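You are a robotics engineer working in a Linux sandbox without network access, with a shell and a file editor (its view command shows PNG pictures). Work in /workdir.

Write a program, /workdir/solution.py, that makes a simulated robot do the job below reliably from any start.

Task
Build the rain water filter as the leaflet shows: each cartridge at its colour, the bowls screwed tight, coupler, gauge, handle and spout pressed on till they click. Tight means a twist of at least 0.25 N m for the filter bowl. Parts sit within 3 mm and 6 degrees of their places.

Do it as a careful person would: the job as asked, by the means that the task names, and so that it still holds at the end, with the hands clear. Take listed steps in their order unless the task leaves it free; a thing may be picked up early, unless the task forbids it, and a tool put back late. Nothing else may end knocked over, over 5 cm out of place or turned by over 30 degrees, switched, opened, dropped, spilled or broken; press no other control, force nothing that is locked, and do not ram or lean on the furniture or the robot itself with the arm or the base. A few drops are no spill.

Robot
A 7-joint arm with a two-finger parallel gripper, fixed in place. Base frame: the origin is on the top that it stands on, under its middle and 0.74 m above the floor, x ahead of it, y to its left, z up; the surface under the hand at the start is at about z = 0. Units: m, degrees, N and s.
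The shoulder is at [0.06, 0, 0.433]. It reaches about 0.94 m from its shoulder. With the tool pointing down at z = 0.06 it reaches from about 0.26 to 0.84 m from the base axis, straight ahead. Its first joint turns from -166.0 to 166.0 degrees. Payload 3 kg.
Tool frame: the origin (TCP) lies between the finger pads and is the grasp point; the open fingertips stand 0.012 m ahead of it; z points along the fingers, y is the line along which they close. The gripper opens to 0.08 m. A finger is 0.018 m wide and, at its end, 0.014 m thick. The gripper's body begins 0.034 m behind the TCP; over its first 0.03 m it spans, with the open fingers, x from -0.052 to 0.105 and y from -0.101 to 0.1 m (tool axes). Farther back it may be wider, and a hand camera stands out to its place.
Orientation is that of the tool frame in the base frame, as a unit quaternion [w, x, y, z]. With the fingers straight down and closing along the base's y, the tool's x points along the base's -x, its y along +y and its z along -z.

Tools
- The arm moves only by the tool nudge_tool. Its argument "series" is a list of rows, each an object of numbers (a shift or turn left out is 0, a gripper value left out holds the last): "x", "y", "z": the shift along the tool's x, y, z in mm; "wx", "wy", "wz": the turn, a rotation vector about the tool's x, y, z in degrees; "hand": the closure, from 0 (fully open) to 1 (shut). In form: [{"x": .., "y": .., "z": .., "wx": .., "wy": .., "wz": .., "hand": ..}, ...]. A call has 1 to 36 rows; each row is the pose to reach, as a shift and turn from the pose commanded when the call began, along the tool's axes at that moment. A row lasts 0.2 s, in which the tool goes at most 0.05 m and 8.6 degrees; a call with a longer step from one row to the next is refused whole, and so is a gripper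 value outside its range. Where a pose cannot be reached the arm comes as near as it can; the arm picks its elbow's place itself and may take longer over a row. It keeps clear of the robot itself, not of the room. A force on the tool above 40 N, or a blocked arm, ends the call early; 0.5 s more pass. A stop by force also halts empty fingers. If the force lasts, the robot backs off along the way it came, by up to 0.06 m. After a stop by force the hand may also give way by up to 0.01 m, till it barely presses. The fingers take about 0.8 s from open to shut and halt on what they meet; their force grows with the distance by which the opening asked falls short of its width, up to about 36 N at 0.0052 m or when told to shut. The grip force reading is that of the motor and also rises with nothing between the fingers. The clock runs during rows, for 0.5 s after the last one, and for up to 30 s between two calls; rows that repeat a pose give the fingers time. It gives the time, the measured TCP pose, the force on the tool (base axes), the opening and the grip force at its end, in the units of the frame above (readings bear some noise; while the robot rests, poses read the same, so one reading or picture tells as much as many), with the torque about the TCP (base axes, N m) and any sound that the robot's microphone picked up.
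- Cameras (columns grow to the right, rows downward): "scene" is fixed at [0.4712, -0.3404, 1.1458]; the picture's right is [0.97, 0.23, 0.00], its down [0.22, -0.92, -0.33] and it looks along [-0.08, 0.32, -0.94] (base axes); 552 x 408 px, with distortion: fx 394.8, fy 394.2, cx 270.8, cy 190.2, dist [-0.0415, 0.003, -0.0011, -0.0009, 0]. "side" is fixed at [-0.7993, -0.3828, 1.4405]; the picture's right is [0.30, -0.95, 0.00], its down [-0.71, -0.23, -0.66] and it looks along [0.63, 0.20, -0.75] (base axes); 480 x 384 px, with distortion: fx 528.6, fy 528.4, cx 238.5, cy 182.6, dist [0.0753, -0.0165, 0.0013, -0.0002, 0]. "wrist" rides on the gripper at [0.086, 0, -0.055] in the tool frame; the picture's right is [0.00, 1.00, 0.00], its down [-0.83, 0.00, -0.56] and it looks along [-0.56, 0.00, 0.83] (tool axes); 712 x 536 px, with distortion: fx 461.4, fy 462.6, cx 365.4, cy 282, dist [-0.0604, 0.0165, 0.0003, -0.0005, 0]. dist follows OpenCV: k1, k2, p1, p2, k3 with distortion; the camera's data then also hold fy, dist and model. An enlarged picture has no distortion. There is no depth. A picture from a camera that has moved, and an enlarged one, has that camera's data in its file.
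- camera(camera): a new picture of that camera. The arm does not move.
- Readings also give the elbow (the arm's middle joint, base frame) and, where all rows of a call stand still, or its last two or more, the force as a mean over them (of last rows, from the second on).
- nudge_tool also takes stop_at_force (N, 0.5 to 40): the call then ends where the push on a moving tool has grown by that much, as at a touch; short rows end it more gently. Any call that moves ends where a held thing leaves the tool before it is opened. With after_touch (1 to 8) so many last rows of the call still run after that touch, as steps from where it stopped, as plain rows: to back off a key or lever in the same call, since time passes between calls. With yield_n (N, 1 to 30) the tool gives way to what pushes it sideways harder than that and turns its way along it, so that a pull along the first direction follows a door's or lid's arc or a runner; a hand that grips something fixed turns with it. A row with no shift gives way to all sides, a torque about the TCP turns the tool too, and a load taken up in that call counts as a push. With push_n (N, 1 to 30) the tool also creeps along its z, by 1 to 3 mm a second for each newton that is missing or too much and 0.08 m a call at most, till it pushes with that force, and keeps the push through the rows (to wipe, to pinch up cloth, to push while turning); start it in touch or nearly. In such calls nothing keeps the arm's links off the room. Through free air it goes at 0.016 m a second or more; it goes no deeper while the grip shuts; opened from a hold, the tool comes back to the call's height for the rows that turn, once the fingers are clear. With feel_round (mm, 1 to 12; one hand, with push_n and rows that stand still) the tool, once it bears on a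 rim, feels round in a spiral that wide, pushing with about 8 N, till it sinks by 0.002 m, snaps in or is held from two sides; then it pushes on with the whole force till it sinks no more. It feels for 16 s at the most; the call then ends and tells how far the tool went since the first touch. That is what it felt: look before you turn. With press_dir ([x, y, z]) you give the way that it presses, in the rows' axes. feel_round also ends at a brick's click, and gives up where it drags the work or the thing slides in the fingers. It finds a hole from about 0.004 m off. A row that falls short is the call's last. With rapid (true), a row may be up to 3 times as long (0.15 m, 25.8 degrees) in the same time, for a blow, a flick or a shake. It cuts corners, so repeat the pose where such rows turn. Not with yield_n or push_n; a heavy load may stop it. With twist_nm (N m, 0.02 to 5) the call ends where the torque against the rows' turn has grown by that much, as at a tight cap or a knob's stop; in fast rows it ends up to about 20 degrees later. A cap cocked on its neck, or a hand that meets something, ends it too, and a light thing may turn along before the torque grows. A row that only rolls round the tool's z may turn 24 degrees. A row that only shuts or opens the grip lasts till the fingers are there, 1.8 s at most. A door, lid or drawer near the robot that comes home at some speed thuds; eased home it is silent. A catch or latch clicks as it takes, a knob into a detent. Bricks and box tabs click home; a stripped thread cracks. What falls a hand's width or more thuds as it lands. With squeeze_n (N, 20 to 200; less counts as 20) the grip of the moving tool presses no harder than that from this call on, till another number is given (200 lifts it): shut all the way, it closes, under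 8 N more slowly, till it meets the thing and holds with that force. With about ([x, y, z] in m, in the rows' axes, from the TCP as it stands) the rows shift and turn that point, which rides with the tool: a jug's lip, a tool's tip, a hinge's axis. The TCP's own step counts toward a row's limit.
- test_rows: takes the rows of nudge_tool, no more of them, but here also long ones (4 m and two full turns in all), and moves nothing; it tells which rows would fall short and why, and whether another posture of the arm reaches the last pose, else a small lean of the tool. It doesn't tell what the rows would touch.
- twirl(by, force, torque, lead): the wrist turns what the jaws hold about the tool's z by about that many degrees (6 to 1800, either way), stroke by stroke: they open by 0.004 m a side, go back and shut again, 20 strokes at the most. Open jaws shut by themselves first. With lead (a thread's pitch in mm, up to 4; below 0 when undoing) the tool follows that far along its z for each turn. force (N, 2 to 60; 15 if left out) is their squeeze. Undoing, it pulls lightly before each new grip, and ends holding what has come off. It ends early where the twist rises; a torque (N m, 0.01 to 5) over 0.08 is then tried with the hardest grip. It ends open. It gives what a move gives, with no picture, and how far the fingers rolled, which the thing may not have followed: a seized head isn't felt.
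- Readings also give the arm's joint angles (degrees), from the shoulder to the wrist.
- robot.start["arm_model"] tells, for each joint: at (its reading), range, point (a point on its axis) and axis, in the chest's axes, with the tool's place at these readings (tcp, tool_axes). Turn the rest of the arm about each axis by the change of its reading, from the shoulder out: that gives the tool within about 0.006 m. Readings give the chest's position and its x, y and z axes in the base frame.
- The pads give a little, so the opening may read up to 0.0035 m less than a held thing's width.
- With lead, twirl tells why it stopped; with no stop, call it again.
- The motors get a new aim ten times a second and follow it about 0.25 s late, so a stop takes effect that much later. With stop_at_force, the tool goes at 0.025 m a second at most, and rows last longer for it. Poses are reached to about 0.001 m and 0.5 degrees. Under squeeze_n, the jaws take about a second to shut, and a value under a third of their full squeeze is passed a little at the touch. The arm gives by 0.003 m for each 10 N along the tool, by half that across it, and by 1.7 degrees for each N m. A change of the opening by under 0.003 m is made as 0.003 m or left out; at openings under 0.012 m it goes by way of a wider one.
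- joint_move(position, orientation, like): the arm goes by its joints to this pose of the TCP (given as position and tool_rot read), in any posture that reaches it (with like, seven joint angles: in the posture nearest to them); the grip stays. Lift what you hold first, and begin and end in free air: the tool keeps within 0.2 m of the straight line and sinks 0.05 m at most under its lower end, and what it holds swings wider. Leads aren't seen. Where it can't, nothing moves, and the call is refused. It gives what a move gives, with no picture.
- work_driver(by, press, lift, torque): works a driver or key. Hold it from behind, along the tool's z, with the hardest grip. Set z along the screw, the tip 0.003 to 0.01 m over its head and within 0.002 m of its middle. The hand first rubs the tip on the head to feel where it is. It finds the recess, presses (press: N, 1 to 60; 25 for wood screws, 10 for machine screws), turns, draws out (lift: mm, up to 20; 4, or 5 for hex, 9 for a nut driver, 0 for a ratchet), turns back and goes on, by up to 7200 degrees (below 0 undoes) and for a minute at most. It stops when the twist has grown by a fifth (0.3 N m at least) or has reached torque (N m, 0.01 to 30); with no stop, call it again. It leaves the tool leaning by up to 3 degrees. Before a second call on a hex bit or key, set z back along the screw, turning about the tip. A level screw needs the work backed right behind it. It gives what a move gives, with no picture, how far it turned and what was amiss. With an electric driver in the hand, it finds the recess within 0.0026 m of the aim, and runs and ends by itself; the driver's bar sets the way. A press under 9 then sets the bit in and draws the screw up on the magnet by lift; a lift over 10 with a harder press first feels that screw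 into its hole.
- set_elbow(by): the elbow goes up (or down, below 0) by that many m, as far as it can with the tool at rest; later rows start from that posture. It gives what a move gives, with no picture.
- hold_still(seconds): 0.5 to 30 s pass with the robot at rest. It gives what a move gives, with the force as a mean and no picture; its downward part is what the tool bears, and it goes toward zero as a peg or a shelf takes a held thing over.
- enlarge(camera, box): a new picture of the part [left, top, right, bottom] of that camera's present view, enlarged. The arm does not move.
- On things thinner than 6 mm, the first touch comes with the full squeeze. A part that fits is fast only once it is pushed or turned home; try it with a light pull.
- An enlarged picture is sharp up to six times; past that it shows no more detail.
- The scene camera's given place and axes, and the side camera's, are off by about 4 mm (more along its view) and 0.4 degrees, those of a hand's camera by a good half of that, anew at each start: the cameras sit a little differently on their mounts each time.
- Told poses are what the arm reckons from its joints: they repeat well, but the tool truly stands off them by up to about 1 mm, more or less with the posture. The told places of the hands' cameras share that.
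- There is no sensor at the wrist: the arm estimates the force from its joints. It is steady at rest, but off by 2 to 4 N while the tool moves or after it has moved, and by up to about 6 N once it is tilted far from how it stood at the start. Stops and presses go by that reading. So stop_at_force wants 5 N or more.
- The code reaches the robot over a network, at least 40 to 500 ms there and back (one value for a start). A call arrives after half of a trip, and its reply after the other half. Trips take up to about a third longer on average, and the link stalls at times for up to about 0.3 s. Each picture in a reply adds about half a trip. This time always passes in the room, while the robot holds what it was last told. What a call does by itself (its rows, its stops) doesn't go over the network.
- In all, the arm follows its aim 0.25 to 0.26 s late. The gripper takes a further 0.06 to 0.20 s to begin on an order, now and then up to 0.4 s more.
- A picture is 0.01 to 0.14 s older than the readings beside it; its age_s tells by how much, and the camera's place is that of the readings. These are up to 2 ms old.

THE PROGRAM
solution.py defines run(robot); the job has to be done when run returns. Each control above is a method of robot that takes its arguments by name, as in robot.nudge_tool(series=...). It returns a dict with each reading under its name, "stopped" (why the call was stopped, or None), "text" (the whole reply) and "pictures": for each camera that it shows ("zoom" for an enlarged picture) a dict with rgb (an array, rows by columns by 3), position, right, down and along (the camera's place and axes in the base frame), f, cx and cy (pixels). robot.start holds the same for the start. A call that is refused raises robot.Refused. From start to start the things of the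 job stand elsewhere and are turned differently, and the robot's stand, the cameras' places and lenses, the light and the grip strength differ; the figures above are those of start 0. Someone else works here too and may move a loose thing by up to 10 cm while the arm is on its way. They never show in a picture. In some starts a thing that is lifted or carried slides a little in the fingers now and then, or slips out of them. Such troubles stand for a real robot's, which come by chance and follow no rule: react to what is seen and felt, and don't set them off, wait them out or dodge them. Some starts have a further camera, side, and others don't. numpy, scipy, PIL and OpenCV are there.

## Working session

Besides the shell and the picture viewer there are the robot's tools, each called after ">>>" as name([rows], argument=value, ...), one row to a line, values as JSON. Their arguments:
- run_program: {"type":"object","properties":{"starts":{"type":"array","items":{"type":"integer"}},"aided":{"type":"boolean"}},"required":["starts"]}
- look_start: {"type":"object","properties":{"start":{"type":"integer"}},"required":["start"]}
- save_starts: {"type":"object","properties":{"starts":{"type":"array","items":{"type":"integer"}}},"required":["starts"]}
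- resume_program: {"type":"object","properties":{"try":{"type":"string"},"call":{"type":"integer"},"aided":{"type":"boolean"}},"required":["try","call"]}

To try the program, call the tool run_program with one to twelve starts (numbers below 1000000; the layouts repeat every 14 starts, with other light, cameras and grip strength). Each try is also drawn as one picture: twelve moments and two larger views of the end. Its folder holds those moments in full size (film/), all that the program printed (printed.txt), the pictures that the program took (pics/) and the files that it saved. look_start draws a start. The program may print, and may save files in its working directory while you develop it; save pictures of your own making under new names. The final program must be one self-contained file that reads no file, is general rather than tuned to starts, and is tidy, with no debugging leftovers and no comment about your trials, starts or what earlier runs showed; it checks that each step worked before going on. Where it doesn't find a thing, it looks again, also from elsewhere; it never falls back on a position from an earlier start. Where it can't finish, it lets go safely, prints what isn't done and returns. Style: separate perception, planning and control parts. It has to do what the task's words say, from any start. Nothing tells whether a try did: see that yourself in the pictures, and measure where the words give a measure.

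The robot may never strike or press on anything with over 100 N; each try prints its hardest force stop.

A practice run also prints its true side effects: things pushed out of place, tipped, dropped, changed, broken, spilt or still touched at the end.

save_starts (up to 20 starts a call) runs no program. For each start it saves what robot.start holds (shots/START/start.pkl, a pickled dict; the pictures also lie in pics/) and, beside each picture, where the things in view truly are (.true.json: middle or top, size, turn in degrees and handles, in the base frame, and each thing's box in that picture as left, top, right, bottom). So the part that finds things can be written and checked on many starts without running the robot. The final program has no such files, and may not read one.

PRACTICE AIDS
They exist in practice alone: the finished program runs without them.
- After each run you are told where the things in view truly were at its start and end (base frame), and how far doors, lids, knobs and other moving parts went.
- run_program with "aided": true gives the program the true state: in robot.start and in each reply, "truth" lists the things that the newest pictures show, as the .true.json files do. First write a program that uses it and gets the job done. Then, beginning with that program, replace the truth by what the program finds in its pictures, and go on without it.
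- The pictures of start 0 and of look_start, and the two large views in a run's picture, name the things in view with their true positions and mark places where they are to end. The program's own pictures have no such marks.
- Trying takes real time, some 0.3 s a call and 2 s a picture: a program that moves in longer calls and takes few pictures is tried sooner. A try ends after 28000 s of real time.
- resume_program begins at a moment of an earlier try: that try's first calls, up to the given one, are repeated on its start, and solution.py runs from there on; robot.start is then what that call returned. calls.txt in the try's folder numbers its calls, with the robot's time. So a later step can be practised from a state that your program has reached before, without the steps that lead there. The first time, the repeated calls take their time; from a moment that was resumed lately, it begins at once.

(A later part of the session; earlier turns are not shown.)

```bash
cd /workdir && cat src/a_geometry.py src/b_solids.py src/c_kit.py
```

```text
"""Builds the rain water filter of the leaflet with a 7-joint arm and its hand camera.

The file has five parts: geometry, the kit's shapes, perception, planning and control.
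Lengths are metres and angles degrees unless a name says otherwise.
"""
import collections
import contextlib
import copy
import functools
import itertools
import math

import cv2
import numpy as np
from scipy import ndimage
from scipy.sparse import coo_matrix
from scipy.sparse.csgraph import dijkstra
from scipy.spatial.transform import Rotation

# ======================================================================================
# Geometry: poses and the arm's kinematics
# ======================================================================================

X, Y, Z = np.eye(3)


def unit(v):
    v = np.asarray(v, float)
    return v / np.linalg.norm(v, axis=-1, keepdims=True)


def wrap(angle):
    return (angle + 180.0) % 360.0 - 180.0


def heading(angle):
    return np.array([math.cos(math.radians(angle)), math.sin(math.radians(angle)), 0.0])


def bearing(v):
    return math.degrees(math.atan2(v[1], v[0]))


def angle_between(a, b):
    return math.degrees(math.acos(np.clip(unit(a) @ unit(b), -1.0, 1.0)))


def turn(axis, angle):
    return Rotation.from_rotvec(unit(axis) * angle, degrees=True).as_matrix()


def turn_onto(a, b):
    """The least rotation that takes direction a to direction b."""
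    axis = np.cross(a, b)
    if np.linalg.norm(axis) < 1e-9:
        return np.eye(3) if np.dot(a, b) > 0 else turn(axes_about(a)[:, 0], 180.0)
    return turn(axis, angle_between(a, b))


def axes_about(z, x=None):
    """A rotation with the given z axis, and its x axis as near to x as it can be."""
    z = unit(z)
    if x is None:
        x = X if abs(z[0]) < 0.9 else Y
    x = unit(x - z * (z @ x))
    return np.column_stack([x, np.cross(z, x), z])


def rotation_vector(matrix):
    return Rotation.from_matrix(matrix).as_rotvec(degrees=True)


class Pose:
    """A rigid transform: position p and rotation R."""

    def __init__(self, p=(0.0, 0.0, 0.0), R=None):
        self.p = np.array(p, float)
        self.R = np.eye(3) if R is None else np.array(R, float)

    def __matmul__(self, other):
        return Pose(self.p + self.R @ other.p, self.R @ other.R)

    def __call__(self, points):
        return np.asarray(points, float) @ self.R.T + self.p

    @property
    def axis(self):
        return self.R[:, 2]

    def inverse(self):
        return Pose(-self.R.T @ self.p, self.R.T)

    def shifted(self, by):
        return Pose(self.p + by, self.R)

    def ahead(self, by):
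        return self.shifted(self.axis * by)

    def turned(self, rotation, about):
        return Pose(about + rotation @ (self.p - about), rotation @ self.R)

    def towards(self, other, share):
        vector = rotation_vector(self.R.T @ other.R) * share
        return Pose(self.p + (other.p - self.p) * share,
                    self.R @ Rotation.from_rotvec(vector, degrees=True).as_matrix())

    def line_to(self, other, length, angle):
        """Evenly spaced poses on the straight way to another, this one left out."""
        distance, turned = self.gap_to(other)
        count = int(max(distance / length, turned / angle)) + 1
        return [self.towards(other, (step + 1) / count) for step in range(count)]

    def gap_to(self, other):
        """Distance and angle to another pose."""
        return (float(np.linalg.norm(other.p - self.p)),
                float(np.linalg.norm(rotation_vector(self.R.T @ other.R))))

    def quaternion(self):
        x, y, z, w = Rotation.from_matrix(self.R).as_quat()
        return [float(w), float(x), float(y), float(z)]

    @staticmethod
    def of_reading(reading):
        w, x, y, z = reading["tool_rot"]
        return Pose(reading["position"], Rotation.from_quat([x, y, z, w]).as_matrix())


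class Arm:
    """Forward and inverse kinematics, in the joint angles that the readings give."""

    LINKS = [(0.0, 0.0, 0), (0.0, 0.0, -90), (0.0, 0.316, 90), (0.0825, 0.0, 90),
             (-0.0825, 0.384, -90), (0.0, 0.0, 90), (0.088, 0.0, 90)]
    SIGN = np.array([1, 1, 1, -1, 1, -1, 1])
    ZERO = np.array([0, 0, 0, 0, 0, 180, 0])
    FLANGE = Pose((0.0, 0.0, 0.207), np.diag([-1.0, -1.0, 1.0]))

    def __init__(self, start):
        model = start["arm_model"]
        self.shoulder = np.round(np.add(start["chest position"], model["point"][0]), 3)
        self.low, self.high = np.array(model["range"], float).T

    def _link_turn(self, index, radians):
        twist = math.radians(self.LINKS[index][2])
        ct, st = round(math.cos(twist)), round(math.sin(twist))
        c, s = np.cos(radians), np.sin(radians)
        rows = [c, -s, 0 * c, s * ct, c * ct, 0 * c - st, s * st, c * st, 0 * c + ct]
        return np.stack(rows, -1).reshape(np.shape(radians) + (3, 3))

    def frames(self, q):
        """Origins (n, 8, 3) and rotations (n, 8, 3, 3) of the seven links and the tool."""
        angles = np.radians(np.atleast_2d(q) * self.SIGN + self.ZERO)
        p = np.tile(self.shoulder, (len(angles), 1))
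        R = np.tile(np.eye(3), (len(angles), 1, 1))
        origins, rotations = [], []
        for index, (across, along, _) in enumerate(self.LINKS):
            p = p + R[:, :, 0] * across
            R = R @ self._link_turn(index, angles[:, index])
            p = p + R[:, :, 2] * along
            origins.append(p)
            rotations.append(R)
        origins.append(p + R @ self.FLANGE.p)
        rotations.append(R @ self.FLANGE.R)
        return np.stack(origins, 1), np.stack(rotations, 1)

    def tool(self, q):
        origins, rotations = self.frames(q)
        return Pose(origins[0, -1], rotations[0, -1])

    def margin(self, q):
        """Degrees to the nearest joint limit."""
        return np.minimum(q - self.low, self.high - q).min(axis=-1)

    def postures(self, pose, step=2.0):
        """All postures (n, 7) that reach a tool pose, for a sweep of the last joint."""
        flange = pose @ self.FLANGE.inverse()
        q7 = np.tile(np.radians(np.arange(self.low[6], self.high[6], step)), 4)
        branch6 = np.repeat([1.0, -1.0, 1.0, -1.0], len(q7) // 4)
        branch2 = np.repeat([1.0, 1.0, -1.0, -1.0], len(q7) // 4)
        R6 = flange.R @ np.swapaxes(self._link_turn(6, q7), 1, 2)
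        back = self.shoulder - (flange.p - R6[:, :, 0] * self.LINKS[6][0])
        upper, fore, offset = self.LINKS[2][1], self.LINKS[4][1], self.LINKS[3][0]
        a, b = math.hypot(upper, offset), math.hypot(fore, offset)
        with np.errstate(invalid="ignore"):
            bend = np.arccos(((back ** 2).sum(1) - a * a - b * b) / (2 * a * b))
            q4 = -bend - math.atan2(offset, upper) - math.atan2(offset, fore)
            side = offset - offset * np.cos(q4) - upper * np.sin(q4)
            down = offset * np.sin(q4) - upper * np.cos(q4) - fore
            back6 = np.einsum("nij,ni->nj", R6, back)
            q6 = (np.arctan2(back6[:, 0], back6[:, 1])
                  + branch6 * np.arccos(down / np.hypot(back6[:, 0], back6[:, 1])))
        R5 = R6 @ np.swapaxes(self._link_turn(5, q6), 1, 2)
        back5 = np.einsum("nij,ni->nj", R5, back)
        q5 = np.arctan2(-back5[:, 1] / side, back5[:, 0] / side)
        R3 = R5 @ np.swapaxes(self._link_turn(3, q4) @ self._link_turn(4, q5), 1, 2)
        q2 = branch2 * np.arccos(np.clip(R3[:, 2, 2], -1, 1))
        q1 = np.arctan2(branch2 * R3[:, 1, 2], branch2 * R3[:, 0, 2])
        q3 = np.arctan2(branch2 * R3[:, 2, 1], -branch2 * R3[:, 2, 0])
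        q = (np.degrees(np.column_stack([q1, q2, q3, q4, q5, q6, q7])) - self.ZERO) * self.SIGN
        q[:, :6] = wrap(q[:, :6])
        q = q[np.isfinite(q).all(1)]
        return q[self.margin(q) > 0]

    def follow(self, q, pose):
        """The postures that the least joint motion brings from q (n, 7) to a pose near by, and which get there."""
        for _ in range(8):
            origins, rotations = self.frames(q)
            p, R = origins[:, -1], rotations[:, -1]
            twist = np.cross(R, pose.R[None], axis=1).sum(2) / 2
            error = np.hstack([pose.p - p, 0.3 * twist])
            there = np.linalg.norm(error, axis=1) < 5e-4
            if there.all():
                break
            axes = rotations[:, :7, :, 2] * self.SIGN[:, None]
            jacobian = np.dstack([np.cross(axes, p[:, None] - origins[:, :7]), 0.3 * axes])
            normal = jacobian.transpose(0, 2, 1) @ jacobian + 1e-5 * np.eye(6)
            change = (jacobian @ np.linalg.solve(normal, error[..., None]))[..., 0]
            q = q + np.degrees(change) / np.maximum(np.abs(change).max(1, keepdims=True) / 0.2, 1.0)
        return q, there


# ======================================================================================
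# Shapes: solids that know their surface, their distance field and their visible edges
# ======================================================================================

PLAIN, GLASS, BLUE, GREEN, RED, BRASS, WOOD, TABLE = range(8)


def line_points(a, b, spacing):
    """Points along a line, with its direction at each."""
    count = max(2, int(np.linalg.norm(b - a) / spacing))
    share = (np.arange(count)[:, None] + 0.5) / count
    return a + (b - a) * share, np.tile(unit(b - a), (count, 1))


def steps(start, end, spacing):
    """Evenly spaced values or points from start to end, both included."""
    return np.linspace(start, end, int(np.linalg.norm(np.subtract(end, start)) / spacing) + 2)


def circle(radius, spacing):
    """Level unit vectors, about a spacing apart on a circle."""
    angle = np.linspace(0, 2 * np.pi, max(8, int(2 * np.pi * radius / spacing)), False)
    return np.column_stack([np.cos(angle), np.sin(angle), 0 * angle])


def joined(pieces):
    return tuple(np.concatenate(arrays) for arrays in zip(*pieces))


class Lathe:
    """A solid of revolution about an upright axis; its outline is given as (r, z) in mm."""

    CELL = 0.00025

    def __init__(self, outline, paint=PLAIN, at=(0, 0, 0), smooth=()):
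        self.outline = np.array(outline, float) / 1000
        self.paint, self.at = paint, np.array(at, float) / 1000
        self.smooth = smooth  # corners of the outline that show no edge
        self.radius = self.outline[:, 0].max()
        self.bottom, self.top = self.outline[:, 1].min(), self.outline[:, 1].max()
        self.bounds = self.at + [[-self.radius, -self.radius, self.bottom],
                                 [self.radius, self.radius, self.top]]
        self.sides = [(a, b) for a, b in zip(self.outline, np.roll(self.outline, -1, 0)) if a[0] or b[0]]

    def _field(self):
        r, z = np.meshgrid(np.arange(0, self.radius + 2 * self.CELL, self.CELL),
                           np.arange(self.bottom - self.CELL, self.top + 2 * self.CELL, self.CELL))
        nearest, inside = np.full(r.shape, 1.0), np.zeros(r.shape, bool)
        for (r0, z0), (r1, z1) in self.sides:
            share = np.clip(((r - r0) * (r1 - r0) + (z - z0) * (z1 - z0))
                            / ((r1 - r0) ** 2 + (z1 - z0) ** 2), 0, 1)
            nearest = np.minimum(nearest, np.hypot(r - r0 - share * (r1 - r0), z - z0 - share * (z1 - z0)))
            if z0 != z1:
                inside ^= ((z0 > z) != (z1 > z)) & (r < r0 + (z - z0) * (r1 - r0) / (z1 - z0))
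        return np.where(inside, -nearest, nearest)

    def distance(self, points):
        local = points - self.at
        column = np.hypot(local[..., 0], local[..., 1]) / self.CELL
        row = (local[..., 2] - self.bottom) / self.CELL + 1
        near_column = np.minimum(column, self._field.shape[1] - 1)
        near_row = np.clip(row, 0, self._field.shape[0] - 1)
        field = self._field[(near_row + 0.5).astype(int), (near_column + 0.5).astype(int)]
        beyond = np.hypot(column - near_column, row - near_row) * self.CELL
        return np.where(beyond > 0, np.hypot(field, beyond), field)

    def surface(self, spacing):
        pieces = []
        for a, b in self.sides:
            along = unit(b - a)
            for r, z in steps(a, b, spacing)[:-1]:
                out = circle(r, spacing)[:None if r else 1]
                pieces.append((self.at + out * r + Z * z, out * along[1] - Z * along[0]))
        return joined(pieces)

    def edges(self, eye, spacing):
        eye = eye - self.at
        found = []
        for index, (r, z) in enumerate(self.outline):
            if r > 0 and index not in self.smooth:
                out = circle(r, spacing)
                found.append((out * r + Z * z, np.cross(Z, out)))
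        for (r0, z0), (r1, z1) in self.sides:
            if z1 - z0 < 0.0015 or min(r0, r1) == 0:
                continue
            cosine = (r0 + (r1 - r0) / (z1 - z0) * (eye[2] - z0)) / max(np.hypot(*eye[:2]), 1e-6)
            for side in (-1, 1) if abs(cosine) < 1 else ():
                out = heading(bearing(eye) + side * math.degrees(math.acos(cosine)))
                found.append(line_points(out * r0 + Z * z0, out * r1 + Z * z1, spacing))
        return [(points + self.at, tangents) for points, tangents in found]


class Block:
    """A box between two corners (mm), with edges rounded to the given radius."""

    def __init__(self, low, high, paint=PLAIN, rounding=0.0):
        self.bounds = np.sort(np.array([low, high], float), axis=0) / 1000
        self.paint, self.rounding = paint, rounding / 1000
        self.centre = self.bounds.mean(0)
        self.half = (self.bounds[1] - self.bounds[0]) / 2 - self.rounding

    def distance(self, points):
        beyond = np.abs(points - self.centre) - self.half
        outside = np.maximum(beyond, 0)
        return np.sqrt((outside * outside).sum(-1)) + np.minimum(beyond.max(-1), 0) - self.rounding

    def surface(self, spacing):
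        pieces = []
        for axis, end in itertools.product(range(3), (0, 1)):
            lines = [steps(low, high, spacing) for low, high in self.bounds.T]
            lines[axis] = self.bounds[end, axis]
            points = np.stack(np.meshgrid(*lines), -1).reshape(-1, 3)
            pieces.append((points, np.tile(np.eye(3)[axis] * (2 * end - 1), (len(points), 1))))
        return joined(pieces)

    def edges(self, eye, spacing):
        found = []
        for along, signs in itertools.product(range(3), itertools.product((-1, 1), repeat=2)):
            out = np.insert(np.array(signs, float), along, 0.0)
            way = np.eye(3)[along]
            middle = self.centre + out * self.half
            normal = unit(np.cross(way, eye - middle))
            normal *= np.sign(normal @ out)
            if (normal * out < 0).any():
                if self.rounding > 0:
                    continue
                normal = unit(out)
            middle = middle + normal * self.rounding
            found.append(line_points(middle - way * self.half, middle + way * self.half, spacing))
        return found


class Rod:
    """A straight round rod between two points (mm)."""

    def __init__(self, start, end, radius, paint=PLAIN):
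        self.start, self.end = np.array([start, end], float) / 1000
        self.radius, self.paint = radius / 1000, paint
        self.bounds = np.sort([self.start, self.end], axis=0) + [[-self.radius], [self.radius]]

    def distance(self, points):
        span = self.end - self.start
        share = np.clip((points - self.start) @ span / (span @ span), 0, 1)
        return np.linalg.norm(points - self.start - share[..., None] * span, axis=-1) - self.radius

    def surface(self, spacing):
        out = circle(self.radius, spacing) @ axes_about(self.end - self.start).T
        return joined([(middle + out * self.radius, out) for middle in steps(self.start, self.end, spacing)])

    def edges(self, eye, spacing):
        out = unit(np.cross(self.end - self.start, eye - self.start)) * self.radius
        return [line_points(self.start + side, self.end + side, spacing) for side in (out, -out)]


class Leaning:
    """A solid that is given in a frame of its own."""

    def __init__(self, solid, pose):
        self.solid, self.pose, self.paint = solid, pose, solid.paint
        corners = pose(list(itertools.product(*solid.bounds.T)))
        self.bounds = np.array([corners.min(0), corners.max(0)])

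    def distance(self, points):
        return self.solid.distance(self.pose.inverse()(points))

    def surface(self, spacing):
        points, normals = self.solid.surface(spacing)
        return self.pose(points), normals @ self.pose.R.T

    def edges(self, eye, spacing):
        return [(self.pose(points), tangents @ self.pose.R.T)
                for points, tangents in self.solid.edges(self.pose.inverse()(eye), spacing)]


class Shape:
    """A rigid body: solids whose edges are looked for, and solids that are only in the way."""

    def __init__(self, *seen, unseen=()):
        self.seen, self.solids = list(seen), list(seen) + list(unseen)
        corners = np.concatenate([solid.bounds for solid in self.solids])
        self.bounds = np.array([corners.min(0), corners.max(0)])
        self.centre, self.corners = self.bounds.mean(0), np.array(list(itertools.product(*self.bounds.T)))
        self.size = np.linalg.norm(self.bounds[1] - self.centre)

    def distance(self, points):
        return np.min([solid.distance(points) for solid in self.solids], axis=0)

    @functools.cache
    def surface(self, spacing):
        """Points on the outside, with the normal and the paint at each."""
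        pieces = [(*solid.surface(spacing), solid.paint) for solid in self.solids]
        points, normals, paints = joined([(p, n, np.full(len(p), paint)) for p, n, paint in pieces])
        bare = self.distance(points + 0.001 * normals) > 0
        return points[bare], normals[bare], paints[bare]

    def points(self, spacing):
        return self.surface(spacing)[0]

    def hulls(self):
        """For each solid, its paint and some points that span it."""
        return [(solid.paint, solid.surface(np.ptp(solid.bounds, axis=0).max() / 6)[0]) for solid in self.solids]

    def edges(self, eye, spacing):
        return joined([edge for solid in self.seen for edge in solid.edges(eye, spacing)])

    def hides(self, points, eye, skin=-0.0003):
        """Which of the points lie behind this body for the eye (all in the body's frame)."""
        hidden = np.zeros(len(points), bool)
        rays = eye - points
        rays[np.abs(rays) < 1e-9] = 1e-9
        for solid in self.solids:
            grown = solid.bounds + np.array([[-1], [1]]) * max(skin, 0)
            cuts = (grown[:, None] - points) / rays
            enter, leave = np.maximum(cuts.min(0).max(1), 0), np.minimum(cuts.max(0).min(1), 1)
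            crossing = np.flatnonzero((enter < leave) & ~hidden)
            if len(crossing):
                share = enter[crossing, None] + np.outer((leave - enter)[crossing], np.linspace(0, 1, 40) ** 1.5)
                samples = points[crossing, None] + share[..., None] * rays[crossing, None]
                hidden[crossing] = solid.distance(samples).min(1) < skin
        return hidden


# ======================================================================================
# The kit and the robot, as shapes (mm)
# ======================================================================================

def cylinder(radius, bottom, top, paint=PLAIN, at=(0, 0, 0)):
    return Lathe([(0, bottom), (radius, bottom), (radius, top), (0, top)], paint, at)


def tube(inner, outer, bottom, top, paint=PLAIN, at=(0, 0, 0), smooth=()):
    return Lathe([(inner, bottom), (outer, bottom), (outer, top), (inner, top)], paint, at, smooth)


def at_mm(place):
    return (1000 * place[0], 1000 * place[1], 0)


class Kind:
    """A sort of thing: its shape and the ways in which it can rest on a level top.

    A rest is a turn about x and then about y, the usual one first. The symmetry tells in how many
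    turns about z the thing is the same. The stem is the length by which it sinks into a hole.
    """

    def __init__(self, name, shape, paint, rests=((0, 0),), symmetry=24, stem=0.0, reversible=False):
        self.name, self.shape, self.paint, self.stem, self.reversible = name, shape, paint, stem, reversible
        self.twins = [Pose(R=turn(Z, 360 * k / symmetry)) for k in range(symmetry)]
        self.round = all(isinstance(solid, Lathe) for solid in shape.solids)
        outside = shape.points(shape.size / 20)
        rotations = [turn(Y, about_y) @ turn(X, about_x) for about_x, about_y in rests]
        self.rests = [Pose(-Z * (outside @ R[2]).min(), R) for R in rotations]

    def alike(self, pose):
        """The poses in which the thing is as good as at a given one."""
        return [pose @ twin for twin in self.twins]

    def nearest(self, pose, other):
        """The pose that is as good as a given one and turned the least from another."""
        if self.reversible and pose.axis @ other.axis < 0:
            pose = pose @ Pose().turned(turn(X, 180), self.shape.centre)
        if len(self.twins) > 4:
            return Pose(pose.p, turn_onto(other.axis, pose.axis) @ other.R)
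        return min(self.alike(pose), key=lambda twin: twin.gap_to(other)[1])


class Thing:
    """Something on the table, where it was last seen. A part that is built in is fixed."""

    def __init__(self, kind, pose, fixed=False):
        self.kind, self.pose, self.fixed = kind, pose, fixed
        self.shade = 0.0  # how bright it is, which tells the cartridges apart

    @property
    def centre(self):
        return self.pose(self.kind.shape.centre)

    @property
    def body(self):
        return self.kind.shape, self.pose


# The manifold's x runs to its inlet, its y to the side with the colour labels.
DECK, BOSS_TOP, SPIGOT_TOP = 0.040, 0.058, 0.076
BOSS_X = (0.095, 0.0, -0.095)
INLET, GAUGE_PORT = (0.180, -0.028), (0.180, 0.028)
TAP_STEM, SPOUT_PORT = (-0.168, -0.030), (-0.182, 0.026)
LABEL_Y = 0.0435
GREEN_ARC = 138.0  # where the green arc lies on the dial of the gauge
THREAD_PITCH_MM = 3.0

BOSSES = [Lathe([(0, 40), (24, 40), (24, 56), (23, 58), (7.4, 58), (7.4, 72), (5.8, 76), (0, 76)],
                at=at_mm((x, 0)), smooth=(1, 2)) for x in BOSS_X]
LABELS = [Block((1000 * x - 22, 37, 39.9), (1000 * x + 22, 50, 40.1)) for x in BOSS_X]
INLET_PIPE = Lathe([(6.5, 50), (10.55, 50), (10.55, 68.7), (9.4, 72), (6.5, 72)], BRASS, at_mm(INLET), (0, 2))
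GAUGE_SOCKET = tube(5.5, 11, 40, 58, BLUE, at_mm(GAUGE_PORT), (0,))
SPOUT_SOCKET = tube(6.5, 12, 40, 62, BLUE, at_mm(SPOUT_PORT), (0,))
BLADE = Block((-172.5, -32.5, 51), (-163.5, -27.5, 64), BRASS, 0.7)
MANIFOLD = Kind("manifold", Shape(
    *BOSSES, *LABELS, INLET_PIPE, GAUGE_SOCKET, SPOUT_SOCKET, BLADE,
    unseen=[Block((-220, -55, 0), (220, 55, 39.7), rounding=4), Block((-242, -11, 0), (242, 11, 7)),
            cylinder(15, 40, 50, BRASS, at_mm(INLET)), cylinder(11, 40, 52, BRASS, at_mm(TAP_STEM))]),
    PLAIN, symmetry=1)

# A part's origin is the middle of its foot, its z its axis as it is built in.
SEAL = Kind("seal", Shape(tube(25.1, 29.7, 0, 4.5, RED)), RED)
CARTRIDGE = Kind("cartridge", Shape(tube(9, 18.8, 0, 90)), PLAIN, [(0, 0), (0, 90)], reversible=True)
PLUG = Kind("plug", Shape(
    Lathe([(0, 0), (6.5, 0), (8, 2), (8, 10), (17.5, 10), (17.5, 13), (7, 14), (7, 27), (6, 28), (0, 28)],
          BLUE, smooth=(2, 3))), BLUE, [(0, 0), (0, 41), (0, 127), (0, 180)], stem=0.010)
STRAINER = Kind("strainer", Shape(
    Lathe([(0, 0), (5, 0), (6, 2), (6, 10), (9.8, 10), (9.8, 12), (6.15, 12), (6.15, 26), (3.9, 28), (0, 28)],
          smooth=(2, 3))), PLAIN, [(0, 0), (0, 65), (0, 104)], stem=0.010)
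BOWL = Kind("bowl", Shape(
    tube(24.6, 29.3, 0, 17, BLUE, smooth=(3,)),
    Lathe([(24.6, 17), (28.2, 17), (28.2, 125), (22, 130), (0, 130), (0, 126), (24.6, 124)], GLASS,
          smooth=(0, 1, 3, 6))), GLASS, [(0, 0), (0, 90), (0, 180)])
COUPLER = Kind("coupler", Shape(
    Lathe([(11, 0), (15.9, 0), (15.9, 19), (14.7, 21), (14.7, 47), (7.45, 51), (6.2, 57), (7.45, 57), (6.2, 65),
           (7.45, 65), (5.8, 73), (0, 73), (0, 42), (11, 42)], GREEN, smooth=(0, 2, 3, 6, 8, 13))),
    GREEN, [(0, 0), (0, 90)])
GAUGE = Kind("gauge", Shape(
    Lathe([(0, 23), (20, 23), (20, 38), (17.7, 38), (0, 38)]),
    Lathe([(0, 0), (5, 0), (5, 16), (9, 16), (9, 23), (0, 23)], BRASS)),
    PLAIN, [(0, 57), (0, 90), (0, 180), (0, 0)], symmetry=1, stem=0.016)
HANDLE = Kind("handle", Shape(
    Block((-23, -4.4, 16), (23, 4.4, 32), BLUE, 2), Block((-10, -8, 0), (10, 8, 16.5), BLUE, 0.7)),
    BLUE, [(0, 0), (90, 0), (103, 0), (180, 0), (0, 51)], symmetry=2)
NECK = [(0, 0, 44), (0, 0, 125), (0.8, 0, 132), (4, 0, 139.5), (11, 0, 147), (20, 0, 151.3), (30, 0, 152.3),
        (40, 0, 151.3), (49, 0, 147), (56, 0, 139.5), (59.2, 0, 132), (60, 0, 125), (60, 0, 117)]
SPOUT = Kind("spout", Shape(
    Lathe([(0, 0), (6, 0), (6, 18), (11, 18), (11, 42), (4.8, 46), (0, 46)]),
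    *[Rod(start, end, 4.8) for start, end in zip(NECK, NECK[1:])]),
    PLAIN, [(93.5, 0), (-93.5, 0)], symmetry=1, stem=0.018)

PARTS = {BOWL: 3, SEAL: 3, COUPLER: 1, PLUG: 3, CARTRIDGE: 3, GAUGE: 1, HANDLE: 1, SPOUT: 1, STRAINER: 1}
# Where the fingers may pinch a part: the ends of the line between the pads, the width there,
# the turns about z of the closing direction (0 is along y), and a cost.
GRIPS = {
    CARTRIDGE: [((0, 0, 60), (0, 0, 90), 37.6, [0], 0.0), ((0, 0, 25), (0, 0, 60), 37.6, [0], 0.4)],
    PLUG: [((0, 0, 15), (0, 0, 28), 14, [0], 0.0), ((0, 0, 10), (0, 0, 13), 35, [0], 1.5)],
    STRAINER: [((0, 0, 13), (0, 0, 26), 12.3, [0], 0.0), ((0, 0, 10), (0, 0, 12), 19.6, [0], 2.5)],
    BOWL: [((0, 0, 97), (0, 0, 125), 58.6, [0], 0.0), ((0, 0, 50), (0, 0, 85), 58.6, [0], 0.0),
           ((0, 0, 2), (0, 0, 20), 58.6, [0], 0.5)],
    COUPLER: [((0, 0, 28), (0, 0, 47), 29.4, [0], 0.0), ((0, 0, 2), (0, 0, 19), 31.8, [0], 1.5)],
    GAUGE: [((0, 0, 24), (0, 0, 38), 40, range(0, 360, 15), 0.0)],
    HANDLE: [((x, 0, 18), (x, 0, 32), 8.8, [0], abs(x) / 10) for x in (0, -7, 7, -14, 14)]
    + [((0, 0, 18), (0, 0, 32), 46, [90], 0.5)],
    SPOUT: [((0, 0, 120), (4, 0, 139.5), 9.6, [0, 180], 0.0), ((0, 0, 60), (0, 0, 100), 9.6, [0, 90, 180, 270], 0.3),
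            ((0, 0, 22), (0, 0, 42), 22, [0, 90, 180, 270], 0.3)]}

# The furniture of the job: the block of fittings, the seals' rack and the leaflet's board.
HOLDER_TOP, HOLDER_PITCH = 0.025, 0.062
HOLDER = Kind("block of fittings", Shape(Block((-93, -93, 0), (93, 93, 25), WOOD)), WOOD, symmetry=4)
RACK_TOP = 0.016
RACK = Kind("rack", Shape(Block((-140, -29, 0), (140, 29, 7), WOOD), Block((-141, -8, 7), (141, 8, 16), WOOD)),
            WOOD, symmetry=2)
BOARD = Kind("leaflet", Shape(
    Leaning(Block((-210, -2, 0), (210, 0, 300)), Pose((0, 0.097, 0.001), turn(X, 30))),
    unseen=[Block((-210, -97, 0), (210, 95, 2)), Leaning(Block((-128, -12, 0), (128, 0, 262)), Pose((0, -0.075, 0), turn(X, -5)))]),
    PLAIN, symmetry=1)

# The robot's stand in the base frame, its hand in the tool's frame, and balls round its links.
STAND = Kind("stand", Shape(
    Block((-190, -134, 0), (146, 215, 100)), cylinder(45, 100, 120, at=(-160, 165, 0)),
    Block((-95, -95, 100), (60, 95, 200)), cylinder(62, 100, 500, at=(60, 0, 0)),
    Lathe([(0, 100), (85, 100), (75, 130), (62, 240), (0, 240)], at=(60, 0, 0))), PLAIN, symmetry=1)
POLE = np.array([-0.16, 0.165])
JAW_RANGE, FINGER_TIP = 0.08, 0.012
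HAND = Shape(Block((-21, -102, -112), (21, 102, -34)), Block((-52, -17, -85), (-21, 17, -48)),
             Block((77, -15, -82), (110, 15, -50)), Rod((25, 0, -95), (85, 0, -72), 12),
             cylinder(44, -170, -108), Block((-28, -88, -150), (28, 0, -112)))
CAMERA = Pose((0.0856, 0.0, -0.0536), np.column_stack([Y, unit([-0.827, 0, -0.562]), unit([-0.562, 0, 0.827])]))
ARM_BALLS = [  # link, middle, radius
    (2, (0, 0, -80), 60), (2, (80, 40, 0), 65), (3, (0, 0, 40), 65), (3, (-80, 80, 0), 62),
    (4, (0, 0, -220), 60), (4, (0, 50, -170), 50), (4, (0, 80, -120), 36), (4, (0, 85, -70), 36),
    (4, (0, 70, 0), 58), (5, (0, 0, 0), 56), (5, (85, 30, 0), 54), (5, (85, -10, 0), 52)]
WRIST_BALLS = slice(5, None)
SELF_MARGIN = 0.012  # the arm keeps at least this far from itself


@functools.cache
def fingers(gap_mm):
    """The two fingers at an opening, in the tool's frame."""
    return Shape(*[Block((-width, side * (gap_mm / 2 + inner), back), (width, side * (gap_mm / 2 + outer), front))
                   for side in (-1, 1) for width, inner, outer, back, front
                   in ((9, 0, 15, -6, 12), (11, 8, 19, -14, -6), (12, 10, 25, -34, -14))])


class Seat:
    """Where a part goes (mm, in the manifold's frame), how deep it goes in, and the push that sets it (N)."""

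    def __init__(self, name, kind, place, foot, depth, push=0.0, clicks=False, yaw=0.0):
        self.name, self.kind, self.depth, self.push, self.clicks = name, kind, depth / 1000, push, clicks
        self.pose = Pose((*place, foot / 1000), turn(Z, yaw))


def on_bosses(kind, foot, depth, push=0.0):
    return [Seat(f"{kind.name} {number}", kind, (x, 0), foot, depth, push) for number, x in enumerate(BOSS_X, 1)]


FIRM = 30.0
LEAFLET = [on_bosses(SEAL, 40, 18), on_bosses(CARTRIDGE, 58, 18), on_bosses(PLUG, 138, 10, FIRM), on_bosses(BOWL, 45, 13),
           [Seat("strainer", STRAINER, INLET, 62, 10, FIRM)],
           [Seat("coupler", COUPLER, INLET, 50, 24, FIRM, True), Seat("gauge", GAUGE, GAUGE_PORT, 42, 16, FIRM, True, 180)],
           [Seat("spout", SPOUT, SPOUT_PORT, 44, 18, FIRM, True, 90), Seat("handle", HANDLE, TAP_STEM, 52, 12, FIRM, True)]]
```

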